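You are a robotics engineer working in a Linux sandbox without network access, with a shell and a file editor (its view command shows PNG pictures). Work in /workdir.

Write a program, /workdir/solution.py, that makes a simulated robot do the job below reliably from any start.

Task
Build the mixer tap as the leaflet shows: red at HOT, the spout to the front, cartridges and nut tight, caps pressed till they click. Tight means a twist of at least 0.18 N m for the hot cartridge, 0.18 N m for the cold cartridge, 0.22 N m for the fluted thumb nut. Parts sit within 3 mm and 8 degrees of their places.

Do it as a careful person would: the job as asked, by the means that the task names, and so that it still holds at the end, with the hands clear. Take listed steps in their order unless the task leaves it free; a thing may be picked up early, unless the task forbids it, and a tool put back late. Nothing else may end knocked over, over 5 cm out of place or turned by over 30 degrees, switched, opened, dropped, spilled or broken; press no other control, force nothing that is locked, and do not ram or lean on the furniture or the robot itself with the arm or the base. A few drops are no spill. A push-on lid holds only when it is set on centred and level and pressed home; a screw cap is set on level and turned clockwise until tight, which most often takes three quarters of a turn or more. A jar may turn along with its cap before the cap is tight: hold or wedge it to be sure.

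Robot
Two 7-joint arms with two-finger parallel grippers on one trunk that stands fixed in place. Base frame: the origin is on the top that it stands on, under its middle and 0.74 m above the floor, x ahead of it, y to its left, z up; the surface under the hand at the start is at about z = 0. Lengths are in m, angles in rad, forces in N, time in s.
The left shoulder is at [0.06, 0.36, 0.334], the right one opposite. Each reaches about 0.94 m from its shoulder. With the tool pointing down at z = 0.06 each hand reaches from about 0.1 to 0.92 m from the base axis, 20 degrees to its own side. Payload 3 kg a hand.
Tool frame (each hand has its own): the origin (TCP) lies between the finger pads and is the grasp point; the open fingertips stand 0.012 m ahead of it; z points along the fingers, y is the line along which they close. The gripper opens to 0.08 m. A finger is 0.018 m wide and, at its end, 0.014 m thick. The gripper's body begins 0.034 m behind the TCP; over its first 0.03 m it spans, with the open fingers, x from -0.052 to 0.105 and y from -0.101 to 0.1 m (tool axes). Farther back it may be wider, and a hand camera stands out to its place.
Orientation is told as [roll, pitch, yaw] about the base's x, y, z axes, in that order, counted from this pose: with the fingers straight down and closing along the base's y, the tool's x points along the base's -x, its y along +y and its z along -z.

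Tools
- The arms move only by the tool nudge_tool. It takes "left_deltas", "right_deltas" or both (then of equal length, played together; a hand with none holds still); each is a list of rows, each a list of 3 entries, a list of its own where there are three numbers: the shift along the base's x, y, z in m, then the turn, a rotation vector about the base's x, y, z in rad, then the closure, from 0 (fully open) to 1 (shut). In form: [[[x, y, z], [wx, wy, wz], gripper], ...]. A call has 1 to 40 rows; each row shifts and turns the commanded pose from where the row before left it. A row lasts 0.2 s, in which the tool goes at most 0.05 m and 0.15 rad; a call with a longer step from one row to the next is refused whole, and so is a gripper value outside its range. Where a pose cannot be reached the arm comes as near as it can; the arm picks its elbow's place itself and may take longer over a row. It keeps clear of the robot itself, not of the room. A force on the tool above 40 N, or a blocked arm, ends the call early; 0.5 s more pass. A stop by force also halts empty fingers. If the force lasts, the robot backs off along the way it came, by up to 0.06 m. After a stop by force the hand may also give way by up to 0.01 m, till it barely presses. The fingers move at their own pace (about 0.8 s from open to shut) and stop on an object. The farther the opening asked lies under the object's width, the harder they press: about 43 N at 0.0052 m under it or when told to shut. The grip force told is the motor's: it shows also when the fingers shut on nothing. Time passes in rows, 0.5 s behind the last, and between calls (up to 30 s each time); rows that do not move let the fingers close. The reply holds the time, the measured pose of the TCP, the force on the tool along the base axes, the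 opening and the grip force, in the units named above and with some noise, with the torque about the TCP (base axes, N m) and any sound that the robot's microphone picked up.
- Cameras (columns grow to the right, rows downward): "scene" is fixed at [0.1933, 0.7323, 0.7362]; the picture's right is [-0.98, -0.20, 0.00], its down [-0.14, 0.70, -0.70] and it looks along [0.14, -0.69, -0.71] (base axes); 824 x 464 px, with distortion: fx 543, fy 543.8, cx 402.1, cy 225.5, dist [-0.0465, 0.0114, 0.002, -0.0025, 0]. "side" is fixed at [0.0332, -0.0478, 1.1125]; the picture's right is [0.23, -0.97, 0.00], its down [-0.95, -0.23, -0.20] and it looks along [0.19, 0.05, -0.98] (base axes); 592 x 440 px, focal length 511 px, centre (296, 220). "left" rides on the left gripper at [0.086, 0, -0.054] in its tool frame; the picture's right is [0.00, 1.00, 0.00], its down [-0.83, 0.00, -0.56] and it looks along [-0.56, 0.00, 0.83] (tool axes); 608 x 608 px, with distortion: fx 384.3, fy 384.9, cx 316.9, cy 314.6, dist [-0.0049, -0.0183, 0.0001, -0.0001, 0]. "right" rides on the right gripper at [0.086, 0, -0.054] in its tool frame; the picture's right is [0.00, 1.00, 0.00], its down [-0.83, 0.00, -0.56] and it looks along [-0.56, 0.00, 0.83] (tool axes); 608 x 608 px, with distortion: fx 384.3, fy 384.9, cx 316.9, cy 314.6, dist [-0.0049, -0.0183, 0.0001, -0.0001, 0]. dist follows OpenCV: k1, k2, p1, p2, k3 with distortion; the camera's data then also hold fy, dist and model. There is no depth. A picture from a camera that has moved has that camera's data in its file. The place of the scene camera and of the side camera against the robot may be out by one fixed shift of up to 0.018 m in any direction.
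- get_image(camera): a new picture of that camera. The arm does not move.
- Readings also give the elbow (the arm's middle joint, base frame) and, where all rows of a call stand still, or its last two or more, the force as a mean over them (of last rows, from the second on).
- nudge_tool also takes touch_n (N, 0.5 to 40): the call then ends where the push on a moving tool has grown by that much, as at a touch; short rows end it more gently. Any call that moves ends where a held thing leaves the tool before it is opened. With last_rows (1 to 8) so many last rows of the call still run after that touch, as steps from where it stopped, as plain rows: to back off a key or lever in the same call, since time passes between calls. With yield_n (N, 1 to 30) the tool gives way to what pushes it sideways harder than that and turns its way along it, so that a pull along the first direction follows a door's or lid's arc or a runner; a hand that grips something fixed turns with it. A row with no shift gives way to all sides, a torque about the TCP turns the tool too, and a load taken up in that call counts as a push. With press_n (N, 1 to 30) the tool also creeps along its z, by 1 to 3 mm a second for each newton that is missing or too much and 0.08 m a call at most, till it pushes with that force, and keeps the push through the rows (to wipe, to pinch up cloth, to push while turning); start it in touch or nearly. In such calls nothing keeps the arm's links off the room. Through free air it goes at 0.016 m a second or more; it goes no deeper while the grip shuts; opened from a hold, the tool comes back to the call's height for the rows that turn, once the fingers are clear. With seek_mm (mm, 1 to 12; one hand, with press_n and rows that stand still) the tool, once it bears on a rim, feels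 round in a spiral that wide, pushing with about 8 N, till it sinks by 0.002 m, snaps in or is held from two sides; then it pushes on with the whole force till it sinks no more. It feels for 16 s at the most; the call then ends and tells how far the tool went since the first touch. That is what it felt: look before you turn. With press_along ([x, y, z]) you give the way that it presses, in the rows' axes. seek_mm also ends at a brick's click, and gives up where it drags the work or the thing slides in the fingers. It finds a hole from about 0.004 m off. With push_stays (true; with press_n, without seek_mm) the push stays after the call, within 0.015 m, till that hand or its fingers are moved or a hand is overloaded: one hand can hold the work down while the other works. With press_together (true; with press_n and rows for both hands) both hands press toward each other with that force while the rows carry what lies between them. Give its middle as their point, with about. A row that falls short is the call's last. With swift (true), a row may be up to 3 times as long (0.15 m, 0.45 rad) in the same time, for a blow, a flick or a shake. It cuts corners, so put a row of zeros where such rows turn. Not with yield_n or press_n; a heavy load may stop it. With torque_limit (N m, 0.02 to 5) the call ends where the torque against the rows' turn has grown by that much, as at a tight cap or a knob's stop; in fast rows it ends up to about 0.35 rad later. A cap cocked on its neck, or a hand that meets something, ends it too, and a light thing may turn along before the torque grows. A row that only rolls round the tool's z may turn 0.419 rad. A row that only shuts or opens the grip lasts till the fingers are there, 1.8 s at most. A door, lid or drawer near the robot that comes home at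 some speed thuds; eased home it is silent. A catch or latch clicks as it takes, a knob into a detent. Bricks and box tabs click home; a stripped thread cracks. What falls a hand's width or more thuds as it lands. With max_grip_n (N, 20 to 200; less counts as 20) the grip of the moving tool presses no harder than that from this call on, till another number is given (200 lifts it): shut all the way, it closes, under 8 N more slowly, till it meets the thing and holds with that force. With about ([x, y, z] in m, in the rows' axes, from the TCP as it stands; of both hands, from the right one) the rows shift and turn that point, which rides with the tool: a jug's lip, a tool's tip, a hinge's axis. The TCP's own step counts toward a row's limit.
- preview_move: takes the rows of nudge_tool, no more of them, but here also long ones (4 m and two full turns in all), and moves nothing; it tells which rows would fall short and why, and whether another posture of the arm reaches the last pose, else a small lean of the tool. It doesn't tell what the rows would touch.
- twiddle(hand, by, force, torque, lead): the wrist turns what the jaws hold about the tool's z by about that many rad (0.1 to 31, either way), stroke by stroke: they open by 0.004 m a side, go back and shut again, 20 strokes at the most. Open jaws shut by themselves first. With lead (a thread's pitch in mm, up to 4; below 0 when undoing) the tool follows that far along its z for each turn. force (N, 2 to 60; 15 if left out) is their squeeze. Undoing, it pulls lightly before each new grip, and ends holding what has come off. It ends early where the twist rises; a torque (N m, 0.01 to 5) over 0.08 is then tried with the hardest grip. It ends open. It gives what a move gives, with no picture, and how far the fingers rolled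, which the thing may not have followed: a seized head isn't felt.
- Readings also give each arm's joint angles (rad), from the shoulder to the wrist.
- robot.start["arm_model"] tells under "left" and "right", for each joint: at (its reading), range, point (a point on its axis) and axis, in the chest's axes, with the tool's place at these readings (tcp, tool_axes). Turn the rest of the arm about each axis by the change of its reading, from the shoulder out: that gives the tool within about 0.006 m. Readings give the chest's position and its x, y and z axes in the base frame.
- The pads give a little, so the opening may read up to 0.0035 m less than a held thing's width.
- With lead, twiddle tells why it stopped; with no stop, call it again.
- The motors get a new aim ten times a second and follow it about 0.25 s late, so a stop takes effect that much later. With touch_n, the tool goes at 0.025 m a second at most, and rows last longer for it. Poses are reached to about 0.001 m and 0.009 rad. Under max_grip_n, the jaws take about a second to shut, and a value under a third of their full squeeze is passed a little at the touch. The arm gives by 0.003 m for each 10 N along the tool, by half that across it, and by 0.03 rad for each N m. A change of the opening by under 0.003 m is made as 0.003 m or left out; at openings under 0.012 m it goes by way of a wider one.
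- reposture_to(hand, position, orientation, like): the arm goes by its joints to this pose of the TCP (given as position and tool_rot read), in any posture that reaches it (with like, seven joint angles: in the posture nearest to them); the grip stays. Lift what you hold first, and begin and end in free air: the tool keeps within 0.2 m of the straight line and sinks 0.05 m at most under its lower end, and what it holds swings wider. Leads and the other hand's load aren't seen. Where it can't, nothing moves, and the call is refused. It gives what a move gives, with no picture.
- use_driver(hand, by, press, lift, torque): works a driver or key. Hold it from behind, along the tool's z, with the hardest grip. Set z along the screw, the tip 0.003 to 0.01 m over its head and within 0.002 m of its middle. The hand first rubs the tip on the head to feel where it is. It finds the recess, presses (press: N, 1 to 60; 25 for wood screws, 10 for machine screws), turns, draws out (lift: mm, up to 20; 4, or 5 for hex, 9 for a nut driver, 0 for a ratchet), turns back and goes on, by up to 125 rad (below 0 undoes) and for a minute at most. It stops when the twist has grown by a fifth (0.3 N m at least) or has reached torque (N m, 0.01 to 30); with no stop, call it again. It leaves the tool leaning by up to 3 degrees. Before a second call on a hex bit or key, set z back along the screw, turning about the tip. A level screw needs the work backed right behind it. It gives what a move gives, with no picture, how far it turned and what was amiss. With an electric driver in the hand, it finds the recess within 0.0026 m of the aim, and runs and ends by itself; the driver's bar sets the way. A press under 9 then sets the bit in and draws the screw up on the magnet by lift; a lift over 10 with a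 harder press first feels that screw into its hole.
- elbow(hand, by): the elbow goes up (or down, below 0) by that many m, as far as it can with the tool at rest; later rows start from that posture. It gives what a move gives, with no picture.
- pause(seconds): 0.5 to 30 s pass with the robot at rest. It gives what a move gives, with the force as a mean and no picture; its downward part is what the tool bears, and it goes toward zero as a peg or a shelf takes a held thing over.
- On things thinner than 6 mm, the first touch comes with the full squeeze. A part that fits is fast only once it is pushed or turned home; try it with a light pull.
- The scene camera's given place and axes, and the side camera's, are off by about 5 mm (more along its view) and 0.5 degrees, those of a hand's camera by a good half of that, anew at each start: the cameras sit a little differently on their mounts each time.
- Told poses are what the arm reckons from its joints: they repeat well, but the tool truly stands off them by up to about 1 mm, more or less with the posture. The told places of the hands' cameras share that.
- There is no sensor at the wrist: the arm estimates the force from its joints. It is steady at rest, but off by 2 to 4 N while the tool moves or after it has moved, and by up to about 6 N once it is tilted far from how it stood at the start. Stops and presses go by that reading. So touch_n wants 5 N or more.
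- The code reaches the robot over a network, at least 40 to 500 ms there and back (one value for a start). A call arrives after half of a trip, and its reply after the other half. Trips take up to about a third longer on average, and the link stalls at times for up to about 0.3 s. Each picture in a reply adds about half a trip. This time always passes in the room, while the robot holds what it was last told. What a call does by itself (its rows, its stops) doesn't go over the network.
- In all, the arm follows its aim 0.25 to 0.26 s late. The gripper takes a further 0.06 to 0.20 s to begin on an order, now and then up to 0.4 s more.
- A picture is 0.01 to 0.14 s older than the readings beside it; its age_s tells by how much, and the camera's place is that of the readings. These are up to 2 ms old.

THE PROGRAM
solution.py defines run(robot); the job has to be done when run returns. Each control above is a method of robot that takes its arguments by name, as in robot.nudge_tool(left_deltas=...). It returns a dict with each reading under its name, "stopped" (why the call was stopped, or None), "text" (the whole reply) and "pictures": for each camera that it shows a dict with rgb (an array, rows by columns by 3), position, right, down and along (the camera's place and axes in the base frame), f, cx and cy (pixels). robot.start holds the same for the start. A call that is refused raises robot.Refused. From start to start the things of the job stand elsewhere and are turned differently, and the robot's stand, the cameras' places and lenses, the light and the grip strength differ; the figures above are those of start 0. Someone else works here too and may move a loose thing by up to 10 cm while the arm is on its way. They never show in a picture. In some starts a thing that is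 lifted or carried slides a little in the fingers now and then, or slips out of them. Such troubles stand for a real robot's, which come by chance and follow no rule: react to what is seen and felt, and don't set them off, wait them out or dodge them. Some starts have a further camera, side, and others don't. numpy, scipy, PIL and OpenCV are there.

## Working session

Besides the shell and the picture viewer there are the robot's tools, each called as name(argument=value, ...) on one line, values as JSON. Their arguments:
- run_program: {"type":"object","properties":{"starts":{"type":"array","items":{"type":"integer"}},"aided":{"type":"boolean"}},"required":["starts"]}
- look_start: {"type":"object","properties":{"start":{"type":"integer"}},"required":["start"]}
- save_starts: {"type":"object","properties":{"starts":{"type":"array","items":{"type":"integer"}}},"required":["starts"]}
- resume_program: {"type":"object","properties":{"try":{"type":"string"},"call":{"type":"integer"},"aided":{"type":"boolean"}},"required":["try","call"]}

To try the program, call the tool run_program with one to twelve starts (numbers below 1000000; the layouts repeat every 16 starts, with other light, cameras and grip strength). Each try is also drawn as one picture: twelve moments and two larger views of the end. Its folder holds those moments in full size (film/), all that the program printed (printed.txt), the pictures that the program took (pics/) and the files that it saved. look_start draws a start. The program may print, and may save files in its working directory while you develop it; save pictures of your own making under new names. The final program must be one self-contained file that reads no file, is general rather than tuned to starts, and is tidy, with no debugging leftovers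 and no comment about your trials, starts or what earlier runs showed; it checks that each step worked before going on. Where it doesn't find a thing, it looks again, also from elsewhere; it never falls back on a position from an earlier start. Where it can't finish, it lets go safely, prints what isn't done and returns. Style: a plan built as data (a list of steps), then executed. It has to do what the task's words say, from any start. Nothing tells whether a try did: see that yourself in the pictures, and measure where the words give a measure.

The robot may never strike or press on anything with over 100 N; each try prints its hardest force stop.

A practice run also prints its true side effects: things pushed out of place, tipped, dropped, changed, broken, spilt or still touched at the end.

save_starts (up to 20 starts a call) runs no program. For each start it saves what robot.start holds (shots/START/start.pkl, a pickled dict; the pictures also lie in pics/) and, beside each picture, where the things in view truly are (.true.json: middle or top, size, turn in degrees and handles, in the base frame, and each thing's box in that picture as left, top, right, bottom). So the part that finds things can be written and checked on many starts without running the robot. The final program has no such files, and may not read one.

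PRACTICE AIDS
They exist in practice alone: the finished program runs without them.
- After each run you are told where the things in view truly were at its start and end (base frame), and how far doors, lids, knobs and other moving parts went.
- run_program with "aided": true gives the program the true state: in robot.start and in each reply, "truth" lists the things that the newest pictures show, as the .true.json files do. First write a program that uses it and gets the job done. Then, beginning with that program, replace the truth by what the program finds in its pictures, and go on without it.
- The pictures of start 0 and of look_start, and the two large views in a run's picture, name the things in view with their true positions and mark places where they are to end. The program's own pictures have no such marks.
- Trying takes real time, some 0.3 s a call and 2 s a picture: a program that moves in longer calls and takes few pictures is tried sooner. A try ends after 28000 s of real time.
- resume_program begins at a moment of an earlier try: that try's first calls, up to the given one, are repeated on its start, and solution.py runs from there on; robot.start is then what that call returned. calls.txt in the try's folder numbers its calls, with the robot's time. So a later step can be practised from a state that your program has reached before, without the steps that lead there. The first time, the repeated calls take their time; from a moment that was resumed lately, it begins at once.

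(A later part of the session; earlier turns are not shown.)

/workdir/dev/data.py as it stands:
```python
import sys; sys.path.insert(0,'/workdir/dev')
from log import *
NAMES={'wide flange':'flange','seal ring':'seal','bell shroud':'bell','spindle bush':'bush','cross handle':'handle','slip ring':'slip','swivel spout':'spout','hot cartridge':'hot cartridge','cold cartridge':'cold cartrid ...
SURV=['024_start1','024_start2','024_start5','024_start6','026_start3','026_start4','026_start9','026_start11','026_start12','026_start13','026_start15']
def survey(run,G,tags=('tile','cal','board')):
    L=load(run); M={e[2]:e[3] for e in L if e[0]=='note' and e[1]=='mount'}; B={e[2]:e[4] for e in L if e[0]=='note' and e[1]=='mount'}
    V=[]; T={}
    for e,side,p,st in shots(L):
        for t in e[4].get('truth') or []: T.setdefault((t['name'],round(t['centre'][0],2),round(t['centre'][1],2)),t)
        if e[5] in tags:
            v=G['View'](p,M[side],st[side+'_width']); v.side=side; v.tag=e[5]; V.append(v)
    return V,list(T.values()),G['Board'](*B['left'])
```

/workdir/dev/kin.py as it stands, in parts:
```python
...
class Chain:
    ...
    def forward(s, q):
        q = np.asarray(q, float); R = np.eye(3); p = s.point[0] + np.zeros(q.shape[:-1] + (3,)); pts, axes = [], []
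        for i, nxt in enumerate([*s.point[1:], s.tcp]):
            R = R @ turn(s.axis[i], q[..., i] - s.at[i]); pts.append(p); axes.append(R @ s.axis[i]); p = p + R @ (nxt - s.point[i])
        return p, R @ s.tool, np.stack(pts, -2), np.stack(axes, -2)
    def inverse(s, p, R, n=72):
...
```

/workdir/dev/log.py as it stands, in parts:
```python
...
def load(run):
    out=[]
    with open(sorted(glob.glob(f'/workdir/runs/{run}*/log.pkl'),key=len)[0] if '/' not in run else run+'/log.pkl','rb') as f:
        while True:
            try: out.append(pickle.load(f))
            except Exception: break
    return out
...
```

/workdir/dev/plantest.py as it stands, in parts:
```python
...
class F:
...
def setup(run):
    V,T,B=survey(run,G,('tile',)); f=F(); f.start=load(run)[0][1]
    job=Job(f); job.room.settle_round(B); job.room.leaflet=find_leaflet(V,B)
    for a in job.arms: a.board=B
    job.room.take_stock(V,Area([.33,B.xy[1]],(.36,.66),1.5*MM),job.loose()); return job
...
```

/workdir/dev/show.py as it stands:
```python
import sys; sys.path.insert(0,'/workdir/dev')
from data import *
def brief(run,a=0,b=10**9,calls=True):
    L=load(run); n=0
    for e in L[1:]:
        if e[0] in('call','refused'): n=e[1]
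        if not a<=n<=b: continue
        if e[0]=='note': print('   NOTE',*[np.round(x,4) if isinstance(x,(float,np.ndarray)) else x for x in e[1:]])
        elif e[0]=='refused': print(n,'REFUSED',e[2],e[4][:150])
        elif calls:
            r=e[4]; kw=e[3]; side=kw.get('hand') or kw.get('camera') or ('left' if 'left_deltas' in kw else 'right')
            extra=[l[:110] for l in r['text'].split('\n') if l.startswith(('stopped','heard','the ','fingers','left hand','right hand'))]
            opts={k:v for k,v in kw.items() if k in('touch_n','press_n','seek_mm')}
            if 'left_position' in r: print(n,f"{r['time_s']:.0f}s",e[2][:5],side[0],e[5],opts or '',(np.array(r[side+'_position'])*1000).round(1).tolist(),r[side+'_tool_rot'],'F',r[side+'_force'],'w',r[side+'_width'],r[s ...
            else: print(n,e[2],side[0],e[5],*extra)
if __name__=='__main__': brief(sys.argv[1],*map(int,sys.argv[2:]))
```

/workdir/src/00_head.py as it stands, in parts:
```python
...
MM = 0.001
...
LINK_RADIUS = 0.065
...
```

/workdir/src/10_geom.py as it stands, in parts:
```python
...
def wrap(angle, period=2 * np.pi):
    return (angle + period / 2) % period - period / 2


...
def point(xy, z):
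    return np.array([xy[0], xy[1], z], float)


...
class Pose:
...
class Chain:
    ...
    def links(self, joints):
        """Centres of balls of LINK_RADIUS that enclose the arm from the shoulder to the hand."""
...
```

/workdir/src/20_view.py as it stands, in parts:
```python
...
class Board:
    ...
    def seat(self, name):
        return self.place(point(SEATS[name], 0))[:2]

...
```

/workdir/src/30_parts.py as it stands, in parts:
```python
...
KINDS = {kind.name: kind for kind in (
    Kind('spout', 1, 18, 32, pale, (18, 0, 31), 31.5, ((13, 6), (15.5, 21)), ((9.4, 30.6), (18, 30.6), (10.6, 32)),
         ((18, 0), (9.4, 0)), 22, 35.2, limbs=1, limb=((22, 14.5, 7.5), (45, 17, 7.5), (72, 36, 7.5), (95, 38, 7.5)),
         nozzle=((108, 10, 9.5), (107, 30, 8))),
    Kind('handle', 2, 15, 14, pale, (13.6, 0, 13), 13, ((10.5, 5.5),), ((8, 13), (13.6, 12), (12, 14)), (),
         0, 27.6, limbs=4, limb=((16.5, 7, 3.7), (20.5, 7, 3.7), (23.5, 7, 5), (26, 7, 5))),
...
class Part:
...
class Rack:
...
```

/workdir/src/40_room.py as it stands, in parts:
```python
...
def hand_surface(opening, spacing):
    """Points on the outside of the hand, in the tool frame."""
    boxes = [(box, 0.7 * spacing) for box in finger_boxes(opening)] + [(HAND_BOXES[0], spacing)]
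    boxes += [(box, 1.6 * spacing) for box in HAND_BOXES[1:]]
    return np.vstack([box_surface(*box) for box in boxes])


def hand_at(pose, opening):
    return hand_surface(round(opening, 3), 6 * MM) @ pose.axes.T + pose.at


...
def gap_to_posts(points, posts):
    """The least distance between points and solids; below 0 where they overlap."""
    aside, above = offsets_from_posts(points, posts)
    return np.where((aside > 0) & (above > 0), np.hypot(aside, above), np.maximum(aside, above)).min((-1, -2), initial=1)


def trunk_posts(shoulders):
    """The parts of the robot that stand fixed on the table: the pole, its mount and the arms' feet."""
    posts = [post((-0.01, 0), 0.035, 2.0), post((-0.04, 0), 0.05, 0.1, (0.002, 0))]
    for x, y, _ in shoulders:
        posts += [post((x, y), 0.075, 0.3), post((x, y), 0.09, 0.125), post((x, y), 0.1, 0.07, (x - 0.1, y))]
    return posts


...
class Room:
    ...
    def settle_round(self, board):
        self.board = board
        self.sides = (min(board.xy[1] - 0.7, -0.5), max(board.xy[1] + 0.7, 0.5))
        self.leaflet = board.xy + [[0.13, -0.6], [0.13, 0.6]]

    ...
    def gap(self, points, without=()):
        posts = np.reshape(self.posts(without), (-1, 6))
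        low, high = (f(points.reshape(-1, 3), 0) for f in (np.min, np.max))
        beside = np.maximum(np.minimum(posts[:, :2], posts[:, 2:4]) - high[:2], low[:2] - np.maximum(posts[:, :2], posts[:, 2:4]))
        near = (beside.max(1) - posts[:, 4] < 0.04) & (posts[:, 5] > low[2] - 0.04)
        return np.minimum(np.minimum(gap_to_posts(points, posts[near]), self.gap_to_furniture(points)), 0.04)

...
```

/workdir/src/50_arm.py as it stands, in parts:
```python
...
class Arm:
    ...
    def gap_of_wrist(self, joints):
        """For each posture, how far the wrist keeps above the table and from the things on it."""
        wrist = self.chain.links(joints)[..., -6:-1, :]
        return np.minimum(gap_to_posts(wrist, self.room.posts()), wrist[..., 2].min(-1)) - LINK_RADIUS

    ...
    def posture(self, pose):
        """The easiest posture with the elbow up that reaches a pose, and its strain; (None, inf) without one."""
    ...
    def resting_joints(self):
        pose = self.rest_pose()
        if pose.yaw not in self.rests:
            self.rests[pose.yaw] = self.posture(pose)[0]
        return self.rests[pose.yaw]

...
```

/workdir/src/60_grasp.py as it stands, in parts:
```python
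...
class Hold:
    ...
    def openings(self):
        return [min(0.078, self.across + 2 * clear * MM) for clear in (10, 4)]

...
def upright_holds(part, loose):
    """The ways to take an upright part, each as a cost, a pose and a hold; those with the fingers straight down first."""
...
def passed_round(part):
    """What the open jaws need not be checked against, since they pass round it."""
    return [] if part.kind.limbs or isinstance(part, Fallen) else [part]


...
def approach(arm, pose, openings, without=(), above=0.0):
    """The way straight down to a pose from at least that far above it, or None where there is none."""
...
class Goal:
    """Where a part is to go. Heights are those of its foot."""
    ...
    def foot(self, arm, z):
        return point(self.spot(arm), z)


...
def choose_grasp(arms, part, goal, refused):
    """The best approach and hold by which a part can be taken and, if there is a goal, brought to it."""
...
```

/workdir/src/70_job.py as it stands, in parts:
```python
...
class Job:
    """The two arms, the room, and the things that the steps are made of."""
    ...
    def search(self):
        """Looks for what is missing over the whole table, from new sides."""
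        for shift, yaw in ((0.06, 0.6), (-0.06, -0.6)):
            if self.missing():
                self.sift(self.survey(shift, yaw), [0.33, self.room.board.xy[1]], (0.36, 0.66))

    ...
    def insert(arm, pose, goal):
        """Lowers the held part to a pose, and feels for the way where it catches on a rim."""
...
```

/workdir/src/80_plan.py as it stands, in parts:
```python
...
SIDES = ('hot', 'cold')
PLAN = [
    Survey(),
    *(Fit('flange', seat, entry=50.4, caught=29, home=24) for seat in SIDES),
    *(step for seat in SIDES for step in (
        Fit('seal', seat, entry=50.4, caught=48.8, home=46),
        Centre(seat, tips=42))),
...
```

View /workdir/shots/5/pics/000_scene.png

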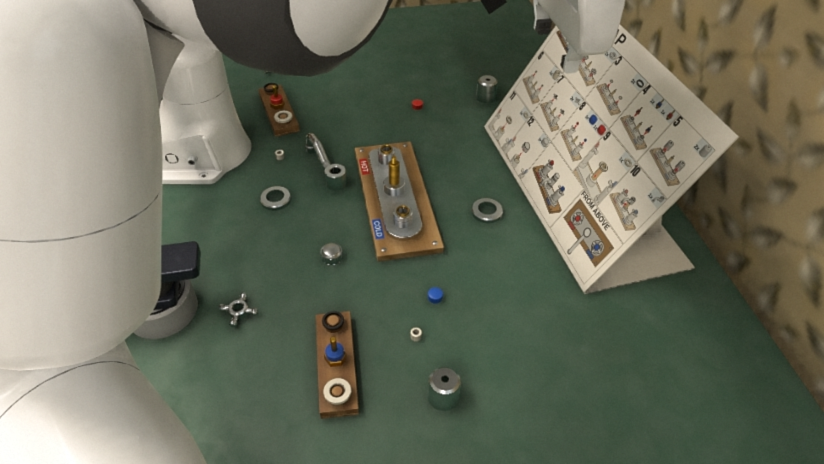

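```bash
cd /workdir && export OMP_NUM_THREADS=1; cat > dev/why.py <<'E'
import sys,pickle,os; sys.path.insert(0,'/workdir/dev')
from plantest import *
import plantest
def cached(run):
    f=f'/workdir/tmp/room_{run}.pkl'
    if not os.path.exists(f):
        job=setup(run); r=job.room
        pickle.dump(((r.board.xy,r.board.yaw),r.leaflet,[(p.kind.name,p.foot,p.yaw,p.score) for p in r.parts],[(k.xy,k.yaw) for k in r.racks],job.link.robot.start),open(f,'wb'))
    b,leaf,parts,racks,start=pickle.load(open(f,'rb')); fk=F(); fk.start=start
    job=Job(fk); B=Board(*b); job.room.settle_round(B); job.room.leaflet=leaf
    for a in job.arms: a.board=B
    job.room.parts=[Part(KINDS[n],*r) for n,*r in parts]; job.room.racks=[Rack(*k) for k in racks]
    return job
def comps(arm,joints,other):
    tcp, axes, _, _ = arm.chain.forward(joints)
    hand = hand_surface(0.06, 0.022) @ axes.T + tcp; links=arm.chain.links(joints)
    trunk = trunk_posts(arm.room.shoulders)
    t, a, _, _ = arm.other.chain.forward(other)
    others = np.vstack([arm.other.chain.links(other), t + np.array([[0, 0.05, -0.05], [0, -0.05, -0.05]]) @ a.T])
    return np.array([gap_to_posts(hand, trunk), gap_to_posts(links[6:], trunk[:2]) - LINK_RADIUS,
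            norm(hand[:, None] - links[None, :5], axis=-1).min() - LINK_RADIUS,
            norm(hand[:, None] - others, axis=-1).min() - LINK_RADIUS - 0.025,
            norm(links[:, None] - others, axis=-1).min() - 2 * LINK_RADIUS - 0.025])
def why(arm,pose,hold,part):
    o=hold.openings()
    if hand_at(pose,o[0])[:,2].min()<0.8*MM: return ' tab'
    if max(arm.room.gap(hand_at(pose,x),passed_round(part)) for x in o)<=0.8*MM: return ' obj'
    q,s=arm.posture(pose)
    if q is None: return '   .'
    g=comps(arm,q,arm.other.resting_joints())
    if arm.gap_of_wrist(q)<0: return ' wri'
    w=approach(arm,pose,o,passed_round(part))
    if g.min()>-0.01 and not w: return ' gat'
    return f"{'TPSHL'[g.argmin()]}{g.min()*1e3:.0f}".rjust(4)
def table(job,part):
    H=list(upright_holds(part,True)); leans=sorted({h.lean for _,_,h in H})
    for arm in job.arms:
        print(arm.side, part.kind.name, (part.foot*1e3).round())
        for i,l in enumerate(leans):
            row=sorted([(wrap(p.yaw),p,h) for _,p,h in H if h.lean==l],key=lambda e:e[0])
            if not i: print('     ',''.join(f'{y:4.1f} ' for y,_,_ in row))
            print(f'{l:5.2f}',' '.join(why(arm,p,h,part) for _,p,h in row))
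if __name__=='__main__':
    job=cached(sys.argv[1]); xy=np.array(eval(sys.argv[2]))*MM
    part=min(job.room.parts,key=lambda p:norm(p.foot[:2]-xy))
    if len(sys.argv)>3: job.room.parts=[part]
    table(job,part)
E
python dev/why.py 039_start5 184,317 x; python dev/why.py 039_start2 150,223;  python dev/why.py 039_start2 150,223 x
```

```text
left bush [183. 317.   0.]
      -3.1 -2.9 -2.6 -2.4 -2.1 -1.8 -1.6 -1.3 -1.0 -0.8 -0.5 -0.3  0.0  0.3  0.5  0.8  1.0  1.3  1.6  1.8  2.1  2.4  2.6  2.9 
 0.00    .    .    .    .    .    .    .    .    .    .    .    .    .    .    .    .    .    .    .    .    .    .    .    .
 0.20    .    .    .    .    .    .    .    .    .    .    .    .    .    .    .    .    .    .    .    .    .    .    .    .
 0.35    .    .    .    .    .    .    .    .    .    .    .    .    .    .    .    .    .    .    .    .    .    .    .    .
 0.50    .    .    .    .    .    .    .    .    .    .    .    .    .    .    .    .    .    .    .    .    .    .    .    .
 0.65    .    .    .    .    .    .    . T-13 T-14 T-14 T-14 T-14 T-14 T-14 T-12 T-27  obj    .    .  obj    .    .    .    .
 0.80    .    .    .    .    . T-54 T-31 T-14  T-6  T-6  T-6  T-4  T-6  T-6  T-9  obj  obj  obj  obj  obj  obj    .    .    .
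 0.92    .    .    .    . T-62 T-49 T-25 T-11  T-3   T3   T8  T11   T5  obj  obj  obj  obj  obj  obj  obj  obj  obj    .    .
right bush [183. 317.   0.]
      -3.1 -2.9 -2.6 -2.4 -2.1 -1.8 -1.6 -1.3 -1.0 -0.8 -0.5 -0.3  0.0  0.3  0.5  0.8  1.0  1.3  1.6  1.8  2.1  2.4  2.6  2.9 
 0.00 L-49 L-49 L-49 T-59 T-63 T-59 T-63 L-49 L-49 T-56 T-68 T-64 T-65 L-49 L-49 T-59 T-63 T-59 T-63 L-49 L-49 L-49 L-49 L-49
 0.20 L-75 L-73 L-68 T-66 T-63 T-61 T-57 T-36 P-37 T-51 T-51 T-51 T-51 T-40 L-41 T-50 T-61 T-61 T-67 T-55 L-54 L-63 L-70 L-74
 0.35 L-72 L-68 L-60 T-70 T-62 T-61 T-52 T-28 T-29 T-37 T-37 T-37 T-37 T-37 L-40 L-48 T-58 T-61 T-68 T-62 L-45 T-54 L-62 L-69
 0.50 T-70 T-47 T-64 T-72 T-63 T-60 T-44 P-20 T-24 T-24 T-24 T-24 T-24 L-25 L-35    .    .    .    .    . T-50 T-64 T-63 T-63
 0.65 T-68 T-56 T-73 T-73 T-63 T-58 T-38 T-13 T-14 T-14 T-14 T-14 T-14 T-14    .    .  obj    .    .  obj    .    . L-66 T-66
 0.80 T-72 T-62 T-78 T-73 T-63 T-54 T-30 T-14  T-6  T-6  T-6  T-4  T-6    .    .  obj  obj  obj  obj  obj  obj    .    . T-69
 0.92 T-78 T-72 T-86  wri T-62    .    .  wri    .   T3   T8  T11   T5  obj  obj  obj  obj  obj  obj  obj  obj  obj    . T-78
left seal [150. 224.  24.]
      -3.1 -2.9 -2.6 -2.4 -2.1 -1.8 -1.6 -1.3 -1.0 -0.8 -0.5 -0.3  0.0  0.3  0.5  0.8  1.0  1.3  1.6  1.8  2.1  2.4  2.6  2.9 
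 0.00  obj  obj  obj    .    .    .    .    .    .    .    .    .  obj  obj  obj    .    .    .    .    .    .    .    .    .
 0.20  obj  obj  obj    .    .    .    .    .    .    .    .    .  obj  obj    .    .    .    .    .    .    .    .    .    .
 0.35    .  obj  obj    .    .    .    .    .    .    .    .  obj  obj  obj    .    .    .    .    .    .    .    .    .    .
 0.50    .  obj  obj  obj  obj    .  obj  obj  obj    .  obj  obj  obj  obj    .    .    .    .    .    .    .    .    .    .
 0.65    .  obj  obj  obj  obj  obj  obj  obj  obj  obj  obj  obj  obj    .    .    .    .    .    .    .    .    .    .    .
 0.80    .    .  obj  obj  obj  obj  obj  obj  obj  obj  obj  obj  obj  T-6 T-24    .    .    .    .    .    .    .    .    .
 0.92    .    .  obj  obj  obj  obj  obj  obj  obj  obj  obj  obj  obj  T-1 T-22 T-31    .    .    .    .    .    .    .    .
right seal [150. 224.  24.]
      -3.1 -2.9 -2.6 -2.4 -2.1 -1.8 -1.6 -1.3 -1.0 -0.8 -0.5 -0.3  0.0  0.3  0.5  0.8  1.0  1.3  1.6  1.8  2.1  2.4  2.6  2.9 
 0.00  obj  obj  obj L-39 L-39 L-39 L-39 L-39 L-39 P-84 L-39 L-39  obj  obj  obj L-39 L-39 L-39 L-39 L-39 L-39 L-39 L-39 L-39
 0.20  obj  obj  obj T-30 T-20  gat T-14 T-26 P-57 T-26 T-21  T-3  obj  obj T-28 T-31 L-41 L-52 L-63 L-72 L-77 L-79 L-75 L-68
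 0.35 L-54  obj  obj P-58 P-29 P-12  T-8 T-14 T-13 T-14 T-14  obj  obj  obj T-28 L-34 L-42 L-44 L-62 L-78 L-88 L-91 L-84 L-71
 0.50 T-36  obj  obj  obj  obj P-24  obj  obj  obj  T-1  obj  obj  obj  obj T-28 L-42 L-54 L-64 L-64 L-63 L-75 L-78 L-70 L-55
 0.65 T-45  obj  obj  obj  obj  obj  obj  obj  obj  obj  obj  obj  obj T-12 T-26 L-33 L-52 L-68 L-72 L-62 L-59 L-63 L-56 L-41
 0.80 T-52 P-52  obj  obj  obj  obj  obj  obj  obj  obj  obj  obj  obj  T-6 T-24 T-31 L-49 L-73 L-76 T-69 L-67 L-73 L-65 L-48
 0.92 P-59 P-48  obj  obj  obj  obj  obj  obj  obj  obj  obj  obj  obj  T-1 T-22 T-31    .    .    .    . L-81 L-73 L-57 T-53
left seal [150. 224.  24.]
      -3.1 -2.9 -2.6 -2.4 -2.1 -1.8 -1.6 -1.3 -1.0 -0.8 -0.5 -0.3  0.0  0.3  0.5  0.8  1.0  1.3  1.6  1.8  2.1  2.4  2.6  2.9 
 0.00    .    .    .    .    .    .    .    .    .    .    .    .    .    .    .    .    .    .    .    .    .    .    .    .
 0.20    .    .    .    .    .    .    .    .    .    .    .    .    .    .    .    .    .    .    .    .    .    .    .    .
 0.35    .    .    .    .    .    .    .    .    .    .    .    .    .    .    .    .    .    .    .    .    .    .    .    .
 0.50    .    .    .    .    .    .    .    .    .    .    .    .    .    .    .    .    .    .    .    .    .    .    .    .
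 0.65    .    .    .    .  T-1  T17  T13  T12  T15  T13  T12  T16   T9    .    .    .    .    .    .    .    .    .    .    .
 0.80    .    .    . T-16  gat  P23  T28  T29  T34  T31  T28  T27  T11  T-6 T-24    .    .    .    .    .    .    .    .    .
 0.92    .    . T-27 P-18 P-24  P11  T34  T43  T48  T46  T38  T29  T15  T-1 T-22 T-31    .    .    .    .    .    .    .    .
right seal [150. 224.  24.]
      -3.1 -2.9 -2.6 -2.4 -2.1 -1.8 -1.6 -1.3 -1.0 -0.8 -0.5 -0.3  0.0  0.3  0.5  0.8  1.0  1.3  1.6  1.8  2.1  2.4  2.6  2.9 
 0.00 L-39 L-39 L-39 L-39 L-39 L-39 L-39 L-39 L-39 P-84 L-39 L-39 L-39 L-39 L-39 L-39 L-39 L-39 L-39 L-39 L-39 L-39 L-39 L-39
 0.20 L-58 L-47 L-36 T-30 T-20  gat T-14 T-26 P-57 T-26 T-21  T-3 T-11 T-27 T-28 T-31 L-41 L-52 L-63 L-72 L-77 L-79 L-75 L-68
 0.35 L-54 L-36 T-28 P-58 P-29 P-12  T-8 T-14 T-13 T-14 T-14  L-1  L-7 T-23 T-28 L-34 L-42 L-44 L-62 L-78 L-88 L-91 L-84 L-71
 0.50 T-36 T-36 T-28 P-93 P-58 P-24  T-0  gat  T-1  T-1  T-1   L2  L-4 T-17 T-28 L-42 L-54 L-64 L-64 L-63 L-75 L-78 L-70 L-55
 0.65 T-45 T-36 T-28 P-90 P-91 P-33   P6  T12  gat  T13  T12  T16   T9 T-12 T-26 L-33 L-52 L-68 L-72 L-62 L-59 L-63 L-56 L-41
 0.80 T-52 P-52 P-94 P-68    .    .    .  P16  gat  T31  T28  T27  T11  T-6 T-24 T-31 L-49 L-73 L-76 T-69 L-67 L-73 L-65 L-48
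 0.92 P-59 P-48 P-66 P-74    .    .    .    .  gat  T46  T38  T29  T15  T-1 T-22 T-31    .    .    .    . L-81 L-73 L-57 T-53
```

```bash
cd /workdir && export OMP_NUM_THREADS=1; cat > tmp/q4.py <<'E'
import sys,re; sys.path.insert(0,'dev')
from why import *
for run in ('025_start12','025_start5'):
    L=load(run); f=F(); f.start=L[0][1]; job=Job(f); A={a.side:a for a in job.arms}
    for e in L:
        if e[0]=='note' and e[1]=='probe':
            _,_,side,at,yaw,lean,q,q0,ok,t,qq,qo=e; arm=A[side]
            if not ok:
                print('REFUSED',side,(at*1e3).round(),round(wrap(yaw),1),lean,(comps(arm,q,qo)*1e3).round()); continue
            m=re.search(r'\(row (\d+): ([^;]*);',t)
            k=int(m[1]) if m else 30
            def at_row(k):
                J=arm.chain.inverse(Pose(at-[0,0,0.005*k],yaw,lean))
                if not len(J): return None
                j=J[abs(J-qq)[:,[0,2,4]].sum(1).argmin()]; return (comps(arm,j,qo)*1e3).round()
            a=at_row(k-1)
            if m and 'joint' in m[2]: continue
            if m or (a is not None and a.min()<12): print('FAIL' if m else 'ok  ',side,(at*1e3).round()-[0,0,5*(k-1)],round(wrap(yaw),1),lean,a,at_row(k),m[2][19:] if m else '')
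E
python tmp/q4.py | sort
```

```text
FAIL left [ 148. -210.  145.] -0.4 0.95 [  7.  55. 408.  15.  20.] [  7.  56. 409.  17.  20.] the robot's body
FAIL left [128.  73.  20.] -1.5 0.35 [-17.  20. 227. 237. 155.] [-17.  20. 231. 240. 156.] the robot's body
FAIL left [151. 189. 115.] -3.0 0.0 [ 14. 104.  31. 323. 258.] [ 14. 120.  34. 324. 276.] the robot's body
FAIL left [194. 487. 115.] -1.1 0.0 [  5. 292.  26. 645. 466.] [  5. 299.  28. 646. 471.] the robot's body
FAIL left [217. 508.  80.] -0.1 0.0 [ 36. 344.  68. 651. 460.] [ 36. 348.  72. 652. 459.] the robot's body
FAIL left [244. 476.  70.] -0.3 0.0 [ 35. 322.  77. 624. 455.] [ 35. 324.  80. 625. 452.] the robot's body
FAIL left [249. 400. 110.] 0.6 0.0 [ 11. 285.  33. 556. 499.] [ 11. 284.  37. 557. 497.] the robot's body
FAIL left [253. 343. 110.] 0.8 0.0 [ 31. 200.  26. 493. 403.] [ 29. 205.  29. 494. 407.] the robot's body
FAIL right [  50. -142.   60.] 0.8 0.95 [-19.  14. 164. 277. 186.] [-19.  14. 167. 279. 188.] the robot's body
FAIL right [  83. -536.  120.] -0.7 0.0 [ 19. 313.  25. 670. 461.] [ 19. 320.  27. 671. 460.] the robot's body
FAIL right [ 118. -103.   30.] 1.1 0.8 [ -2.  56. 199. 252. 145.] [ -2.  56. 203. 255. 147.] the robot's body
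FAIL right [ 162. -384.  150.] -0.3 0.95 [ -1. 220.  41. 538. 445.] [ -1. 223.  45. 539. 448.] the robot's body
FAIL right [ 211. -476.  110.] -1.0 0.0 [  8. 309.  31. 610. 475.] [  8. 311.  35. 611. 480.] the robot's body
REFUSED left [ 106. -120.  160.] -0.9 0.65 [ 37.  42. 352.   9. -26.]
REFUSED left [ 188. -286.  160.] 1.5 0.65 [ 12.  55. 429. -10.  16.]
REFUSED left [ 234. -248.  160.] -1.9 0.0 [ 62.  58. 449.   1.  -2.]
REFUSED left [ 248. -183.  160.] -1.5 0.5 [ 58.  41. 399.  36. -18.]
REFUSED left [ 262. -234.  160.] -2.6 0.2 [ 87.  57. 436.  20.  -4.]
REFUSED left [ 327. -307.  160.] -2.0 0.2 [ 88.  31. 478.  59.  -2.]
REFUSED left [ 50. 538. 160.] 0.8 0.5 [ 42. 308.  16. 691. 457.]
REFUSED left [ 81. 239. 160.] -0.9 0.95 [  9.  82.  41. 325. 256.]
REFUSED left [123. 185. 160.] -1.5 0.0 [  2.  29.  21. 353. 245.]
REFUSED left [130. 276. 160.] -1.1 0.95 [  3. 110.  37. 354. 276.]
REFUSED left [142. 109. 160.] -1.9 0.0 [ 87.  88.  75. 278. 266.]
REFUSED left [165. 139. 160.] -1.7 0.2 [ 79.  91.  57. 286. 255.]
REFUSED left [196. 182. 160.] -1.2 0.2 [ 50. 161.  42. 322. 311.]
REFUSED left [201. 523. 160.] 1.7 0.0 [ 52. 304.  35. 644. 458.]
REFUSED left [217. 464. 160.] 0.8 0.0 [  5. 290.  20. 598. 461.]
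REFUSED left [224. 291. 160.] -0.4 0.0 [ -2. 204.  19. 424. 363.]
REFUSED left [241. 134. 160.] -1.8 0.0 [121. 185. 106. 328. 313.]
REFUSED left [244. -79. 160.] -1.5 0.8 [122.  53. 345.  79.   8.]
REFUSED left [252. 472. 160.] -0.3 0.35 [ 77. 409.  48. 608. 472.]
REFUSED left [282. 540. 160.] 1.0 0.0 [103. 437.  87. 676. 461.]
REFUSED left [283. 242. 160.] -2.4 0.95 [ 64.  79.  57. 345. 255.]
REFUSED left [299. 100. 160.] -3.0 0.95 [123.  33. 146. 259. 234.]
REFUSED right [  73. -118.  160.] 2.4 0.2 [ 30.  -4.  66. 240. 247.]
REFUSED right [  82. -219.  160.] 0.8 0.65 [  6.  19.  -3. 319. 246.]
REFUSED right [  87. -190.  160.] 1.4 0.5 [ 23.  34.  18. 288. 227.]
REFUSED right [ 115. -192.  160.] 0.3 0.0 [ 11.  33.  15. 313. 251.]
REFUSED right [ 118. -251.  160.] 1.8 0.95 [  9.   2.  38. 321. 207.]
REFUSED right [ 124. -151.  160.] 2.4 0.35 [ 49.  17.  56. 267. 255.]
REFUSED right [ 132. -523.  160.] -1.9 0.0 [ 23. 272.   8. 639. 455.]
REFUSED right [ 135. -185.  160.] -0.1 0.8 [ 27. -10.  45. 329. 249.]
REFUSED right [ 160. -101.  160.] 2.3 0.0 [101.  98.  88. 263. 260.]
REFUSED right [ 175. -330.  160.] -0.2 0.95 [  6. 214.  40. 481. 443.]
REFUSED right [ 192. -497.  160.] -2.6 0.5 [  9. 364.  20. 638. 456.]
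REFUSED right [ 231. -463.  160.] 0.0 0.35 [ 41. 407.  25. 599. 468.]
REFUSED right [ 242. -407.  160.] 0.0 0.35 [ 23. 379.  22. 547. 476.]
REFUSED right [ 74. 109. 160.] 0.6 0.8 [ 47.  58. 349.  31.  11.]
REFUSED right [120. -83. 160.] 1.3 0.0 [ 14.  54.  82. 245. 238.]
REFUSED right [181. 167. 160.] 0.9 0.5 [ 41.  62. 390.   8.   0.]
REFUSED right [234. 257. 160.] 1.4 0.0 [ 24.  52. 443.  -2. -10.]
REFUSED right [248. 235. 160.] 1.8 0.0 [ 70.  62. 442.  20.  12.]
REFUSED right [292. 196. 160.] -3.1 0.65 [ 78.  55. 421.  27. -28.]
REFUSED right [301. 295. 160.] 1.8 0.2 [ 62.  34. 460.  40. -14.]
ok   left [  69. -152.   15.] -0.2 0.65 [  6.  26. 408. 102.  27.] [  6.  16. 410. 106.  26.] 
ok   left [ 235. -185.   15.] -2.6 0.2 [ 78.  28. 442. 110.   4.] [ 77.  26. 443. 114.   6.] 
ok   left [121.  31.  15.] -2.0 0.0 [  2.  23. 246. 232. 193.] [  2.  22. 249. 234. 194.] 
ok   left [138.  19.  15.] -1.9 0.0 [-13.  21. 261. 230. 183.] [-13.  20. 264. 232. 184.] 
ok   left [138. -59.  15.] -0.2 0.2 [ -1. -21. 311. 166. 113.] [ -1. -21. 312. 168. 115.] 
ok   left [153.  71.  15.] -1.4 0.65 [ 11.  -2. 251. 233. 121.] [ 11.  -2. 255. 237. 123.] 
ok   left [167.  80.  15.] -0.4 0.8 [ 86.  10. 241. 278. 164.] [ 85.  10. 245. 281. 164.] 
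ok   left [168. -60.  15.] -1.7 0.2 [ 24.  -6. 331. 154.  69.] [ 24.  -6. 333. 158.  71.] 
ok   left [172. 445.  15.] 0.8 0.8 [  3. 396. 156. 648. 472.] [  3. 397. 160. 650. 468.] 
ok   left [188. 141.  15.] -2.3 0.65 [ 45.   5. 211. 294. 198.] [ 43.   5. 211. 297. 200.] 
ok   left [194.  84.  15.] -1.7 0.0 [ 63.  -1. 197. 300. 237.] [ 63.  -3. 200. 302. 239.] 
ok   left [203. 365.  15.] -0.6 0.95 [ 10. 260. 164. 523. 430.] [ 10. 261. 168. 525. 429.] 
ok   left [218. 144.  15.] -2.3 0.8 [ 53.  11. 223. 305. 194.] [ 53.  11. 232. 308. 196.] 
ok   left [223. 169.  15.] -0.8 0.2 [ 55.   2. 167. 356. 229.] [ 55.   1. 172. 359. 231.] 
ok   left [319.  73.  15.] -1.9 0.5 [151.   1. 278. 285. 177.] [151.   0. 282. 287. 180.] 
ok   right [  64. -166.   15.] 1.2 0.65 [ -2.  14. 175. 305. 204.] [ -2.  10. 179. 308. 205.] 
ok   right [  99. -189.   15.] 1.1 0.5 [  8.  -4. 132. 329. 250.] [  8.  -4. 136. 331. 252.] 
ok   right [ 156. -140.   15.] 0.2 0.35 [ 57. -11. 149. 322. 222.] [ 57.  72. 162. 325. 234.] 
ok   right [ 192. -423.   15.] 0.2 0.95 [ 11. 323. 165. 589. 454.] [ 11. 326. 169. 591. 454.] 
ok   right [ 248. -278.   15.] -0.1 0.5 [ 38. -49. 142. 475. 192.] [ 37. -51. 146. 477. 193.] 
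ok   right [ 264. -377.   15.] -1.7 0.95 [  4. 209. 153. 612. 307.] [  4. 209. 158. 614. 307.] 
ok   right [ 97. -41.  15.] 0.3 0.2 [-11. -35. 246. 241. 194.] [-11. -35. 249. 245. 195.] 
ok   right [123. -56.  15.] 1.4 0.0 [-21.  42. 238. 256. 217.] [-21.  41. 242. 258. 218.] 
ok   right [136. -40.  15.] 1.1 0.0 [-12.  32. 249. 237. 203.] [-12.  31. 253. 239. 204.] 
ok   right [136. -88.  15.] 1.1 0.65 [  9.  21. 242. 250. 154.] [  9.  21. 246. 253. 156.] 
ok   right [160.  -6.  15.] 1.7 0.35 [  3.  -0. 285. 196.  96.] [  3.  -1. 288. 199.  98.] 
ok   right [167. -34.  15.] 1.8 0.5 [  3.  -2. 271. 214.  96.] [  3.  -2. 273. 217.  99.] 
ok   right [197. 195.  15.] 1.1 0.0 [ 10.  25. 441.  95.  16.] [ 10.  23. 442.  99.  18.] 
```

```bash
cd /workdir && export OMP_NUM_THREADS=1; cat > tmp/q5.py <<'E'
import sys,re; sys.path.insert(0,'dev')
from why import *
job=cached('039_start5'); print(job.room.board.xy, job.room.board.yaw)
for p in job.room.parts: print(p.kind.name,(p.foot*1e3).round(),round(p.yaw,2))
part=min(job.room.parts,key=lambda p:norm(p.foot[:2]-[.184,.317]))
job.room.parts=[p for p in job.room.parts if p.kind.name not in ('spout','flange','seal','bell') and 'cartr' not in p.kind.name]
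for s in SIDES:
    for k,z in (('flange',24),('hot cartridge',41),('bell',34)): job.room.fitted[s,z]=Part(KINDS[k],point(job.room.board.seat(s),z*MM))
table(job,part)
st=[s for s in PLAN if isinstance(s,Fit) and s.part=='bush'][1]
yaws=job.room.board.yaw+np.arange(18)*2*np.pi/18
goal=Goal(lambda arm: arm.board.seat(st.seat),st.entry*MM,st.caught*MM,st.home*MM,yaws,st.push)
for g in (goal,None):
    w,h=choose_grasp(job.arms,part,g,[]); print(w and (w.arm.side,w.pose,w.cost))
E
python tmp/q5.py; python dev/show.py 039_start5 293 335 | cut -c1-200
```

```text
[0.369 0.17 ] -0.001904276861198403
slip ring [195. 405.  24.] 1.73
slip ring [ 235. -189.   24.] 1.52
seal [177. 512.  24.] 1.73
handle [109. -24.   0.] -0.31
hot cartridge [186. 456.   6.] 1.73
handle [188. 624.   0.] 0.67
bush [183. 317.   0.] 0.0
nut [252.  59.   0.] 0.0
bush [ 351. -111.    0.] 0.0
blue cap [391. -49.   0.] 0.0
red cap [465. 429.   0.] 0.0
flange [516. 111.   0.] 0.0
bell [608. 438.   0.] 0.0
spout [229. 170.   0.] 1.39
cold cartridge [ 240. -135.    6.] 1.52
left bush [183. 317.   0.]
      -3.1 -2.9 -2.6 -2.4 -2.1 -1.8 -1.6 -1.3 -1.0 -0.8 -0.5 -0.3  0.0  0.3  0.5  0.8  1.0  1.3  1.6  1.8  2.1  2.4  2.6  2.9 
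 0.00    .    .    .    .    .    .    .    .    .    .    .    .    .    .    .    .    .    .    .    .    .    .    .    .
 0.20    .    .    .    .    .    .    .    .    .    .    .    .    .    .    .    .    .    .    .    .    .    .    .    .
 0.35    .    .    .    .    .    .    .    .    .    .    .    .    .    .    .    .    .    .    .    .    .    .    .    .
 0.50    .    .    .    .    .    .    .    .    .    .    .    .    .    .    .    .    .    .    .    .    .    .    .    .
 0.65    .    .    .    .    .    .    . T-13 T-14 T-14 T-14 T-14 T-14 T-14 T-12 T-27  obj  obj  obj  obj    .    .    .    .
 0.80    .    .    .    .    . T-54 T-31 T-14  T-6  T-6  T-6  T-4  T-6  obj  obj  obj  obj  obj  obj  obj  obj  obj  obj    .
 0.92    .    .    .    . T-62 T-49 T-25 T-11  T-3   T3  wri  wri   T5  obj  obj  obj  obj  obj  obj  obj  obj  obj  obj    .
right bush [183. 317.   0.]
      -3.1 -2.9 -2.6 -2.4 -2.1 -1.8 -1.6 -1.3 -1.0 -0.8 -0.5 -0.3  0.0  0.3  0.5  0.8  1.0  1.3  1.6  1.8  2.1  2.4  2.6  2.9 
 0.00 L-49 L-49 L-49 T-59 T-63 T-59 T-63 L-49 L-49 T-56 T-68 T-64 T-65 L-49 L-49 T-59 T-63 T-59 T-63 L-49 L-49 L-49 L-49 L-49
 0.20 L-75 L-73 L-68 T-66 T-63 T-61 T-57 T-36 P-37 T-51 T-51 T-51 T-51 T-40 L-41 T-50 T-61 T-61 T-67 T-55 L-54 L-63 L-70 L-74
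 0.35 L-72 L-68 L-60 T-70 T-62 T-61 T-52 T-28 T-29 T-37 T-37 T-37 T-37 T-37 L-40 L-48 T-58 T-61 T-68 T-62 L-45 T-54 L-62 L-69
 0.50 T-70 T-47 T-64 T-72 T-63 T-60 T-44 P-20 T-24 T-24 T-24 T-24 T-24 L-25 L-35    .    .    .    .    . T-50 T-64 T-63 T-63
 0.65 T-68 T-56 T-73 T-73 T-63 T-58 T-38 T-13 T-14 T-14 T-14 T-14 T-14 T-14    .    .  obj  obj  obj  obj    .    . L-66 T-66
 0.80 T-72 T-62 T-78 T-73 T-63 T-54 T-30 T-14  T-6  T-6  T-6  T-4  T-6  obj  obj  obj  obj  obj  obj  obj  obj  obj  obj T-69
 0.92 T-78 T-72 T-86  wri T-62    .    .  wri    .   T3  wri  wri   T5  obj  obj  obj  obj  obj  obj  obj  obj  obj  obj T-78
('left', Pose(at=array([0.187, 0.317, 0.016]), yaw=np.float64(0.0), lean=0.92), np.float64(3.0346905312532764))
('left', Pose(at=array([0.187, 0.317, 0.016]), yaw=np.float64(0.0), lean=0.92), np.float64(3.0346905312532764))
293 778s nudge r insert bush {'touch_n': 6} [368.9, 247.8, 90.7] [0.0, 0.002, 0.342] F [-0.3, -0.2, 0.9] w 0.0143 28.2
   NOTE in bush 0.0771 0.077
294 779s nudge r insert bush  [368.9, 247.7, 90.6] [0.0, 0.004, 0.342] F [-0.4, 0.0, 0.4] w 0.0235 0.0
295 781s nudge r insert bush  [369.0, 247.4, 131.1] [0.0, 0.002, 0.342] F [-0.1, 0.2, -0.7] w 0.0235 0.1
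296 get_image r done bush
297 783s nudge r done bush  [369.0, 248.2, 145.5] [0.0, 0.004, 0.342] F [0.0, 0.8, -1.4] w 0.0235 0.3
298 784s nudge r done bush  [369.0, 248.0, 159.4] [0.0, 0.002, 0.342] F [0.7, 0.8, 1.0] w 0.0235 0.1
   NOTE step set the bush on the cold seat
299 792s nudge r done bush  [368.9, 248.1, 160.5] [0.0, 0.002, 0.342] F [0.6, 0.1, 0.3] w 0.0564 0.0
300 795s repos r done bush  [277.9, 224.4, 160.2] [0.002, 0.0, -0.436] F [-0.1, -0.3, 0.8] w 0.0564 0.1
301 preview_move r done bush
302 799s nudge r done bush {'touch_n': 8} [277.9, 225.2, 88.7] [0.0, 0.001, -0.434] F [-0.7, 0.5, -0.2] w 0.0564 0.1
303 get_image r pre spout
   NOTE pre spout [0.278 0.225 0.   ] 1.9215 [0.277 0.226 0.   ] 1.914 0.4399 0.96
304 801s nudge r pre spout  [277.0, 225.9, 63.8] [0.0, 0.002, -0.443] F [-1.5, 0.0, -0.6] w 0.0564 0.2
305 804s nudge r pre spout {'touch_n': 6} [276.8, 226.1, 33.4] [0.0, 0.002, -0.443] F [-1.1, 1.2, 0.3] w 0.0564 0.2
306 806s nudge r pre spout  [276.8, 226.0, 33.4] [0.0, 0.002, -0.443] F [-0.6, 0.1, 1.6] w 0.0346 28.1
307 preview_move r carry spout
308 809s nudge r carry spout  [230.5, 169.7, 38.5] [0.0, -0.002, -0.264] F [0.2, 0.7, -2.4] w 0.0346 27.4
309 811s nudge r insert spout {'touch_n': 6} [230.6, 169.6, 33.3] [0.0, -0.002, -0.264] F [-0.2, 1.2, 1.4] w 0.0346 28.4
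   NOTE in spout -0.0001 0.0
310 812s nudge r insert spout  [229.5, 169.9, 32.1] [0.0, -0.002, -0.264] F [-0.2, 0.5, 0.5] w 0.0446 0.1
311 814s nudge r insert spout  [230.0, 170.0, 73.3] [0.0, -0.002, -0.264] F [0.0, -0.1, -0.2] w 0.0446 0.0
312 815s nudge r insert spout  [229.8, 169.7, 88.1] [0.0, -0.002, -0.264] F [-0.2, 0.9, -0.2] w 0.0446 0.0
313 816s nudge r insert spout  [229.3, 170.1, 159.3] [0.0, -0.002, -0.264] F [-0.2, 0.1, -0.9] w 0.0446 0.0
314 820s repos r tile  [439.6, -360.3, 654.5] [-0.004, -0.003, 0.0] F [-0.3, -0.4, -0.2] w 0.0446 0.0
315 823s repos l tile  [244.1, 166.3, 269.2] [0.002, 0.497, -0.239] F [1.6, 0.0, 1.4] w 0.0491 0.0
316 get_image l tile
317 826s repos l tile  [232.8, 149.2, 210.3] [0.002, 0.499, -1.443] F [-0.1, 1.4, -1.7] w 0.0491 0.0
318 get_image l tile
319 838s repos l tile  [331.4, 625.9, 653.7] [-0.002, 0.0, 0.778] F [0.7, 0.8, -0.3] w 0.0491 0.0
320 839s nudge r tile  [440.0, -359.9, 654.3] [-0.004, -0.003, 0.0] F [0.1, -0.4, -0.2] w 0.0556 0.0
321 842s repos r tile  [231.8, 169.7, 159.5] [0.002, 0.0, 1.834] F [-0.2, 1.0, -0.2] w 0.0556 0.0
322 preview_move r tile
323 847s nudge r tile {'touch_n': 8} [231.2, 169.9, 89.0] [0.002, -0.002, 1.833] F [0.1, 0.7, 0.0] w 0.0556 0.0
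324 get_image r pre spout
   NOTE pre spout [0.232 0.17  0.   ] 2.1003 [0.23 0.17 0.  ] 2.0778 0.4312 0.8832
325 849s nudge r pre spout  [229.9, 169.8, 63.9] [0.003, 0.0, 1.819] F [-0.4, 0.2, -0.1] w 0.0556 0.0
326 851s nudge r pre spout {'touch_n': 6} [229.9, 169.5, 33.2] [0.003, 0.0, 1.819] F [0.5, -0.5, 0.5] w 0.0556 0.0
327 853s nudge r pre spout  [230.2, 169.5, 33.5] [0.003, 0.0, 1.819] F [1.0, -0.7, 0.9] w 0.0346 27.6
328 preview_move r carry spout
329 856s nudge r carry spout  [230.2, 170.5, 38.6] [-0.001, 0.003, 1.487] F [0.0, 0.5, -1.4] w 0.0346 28.0
330 858s nudge r insert spout {'touch_n': 6} [230.2, 169.9, 33.2] [0.0, 0.002, 1.487] F [0.2, -0.7, -0.1] w 0.0346 27.8
   NOTE in spout -0.0003 0.0
331 860s nudge r insert spout  [229.9, 169.8, 32.3] [0.0, 0.002, 1.489] F [0.4, -0.9, 0.9] w 0.0446 0.1
332 861s nudge r insert spout  [229.9, 169.9, 73.6] [-0.002, 0.0, 1.487] F [-0.1, 1.1, -1.2] w 0.0446 0.1
333 862s nudge r insert spout  [230.0, 170.5, 88.3] [-0.002, 0.002, 1.487] F [-1.4, 0.3, -1.0] w 0.0446 0.0
334 864s nudge r insert spout  [229.9, 169.8, 159.7] [-0.002, 0.002, 1.487] F [-0.3, 0.9, -0.8] w 0.0446 0.0
335 868s repos r tile  [439.7, -360.5, 654.2] [0.002, -0.004, 0.004] F [0.5, 0.3, 0.1] w 0.0446 0.1
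```

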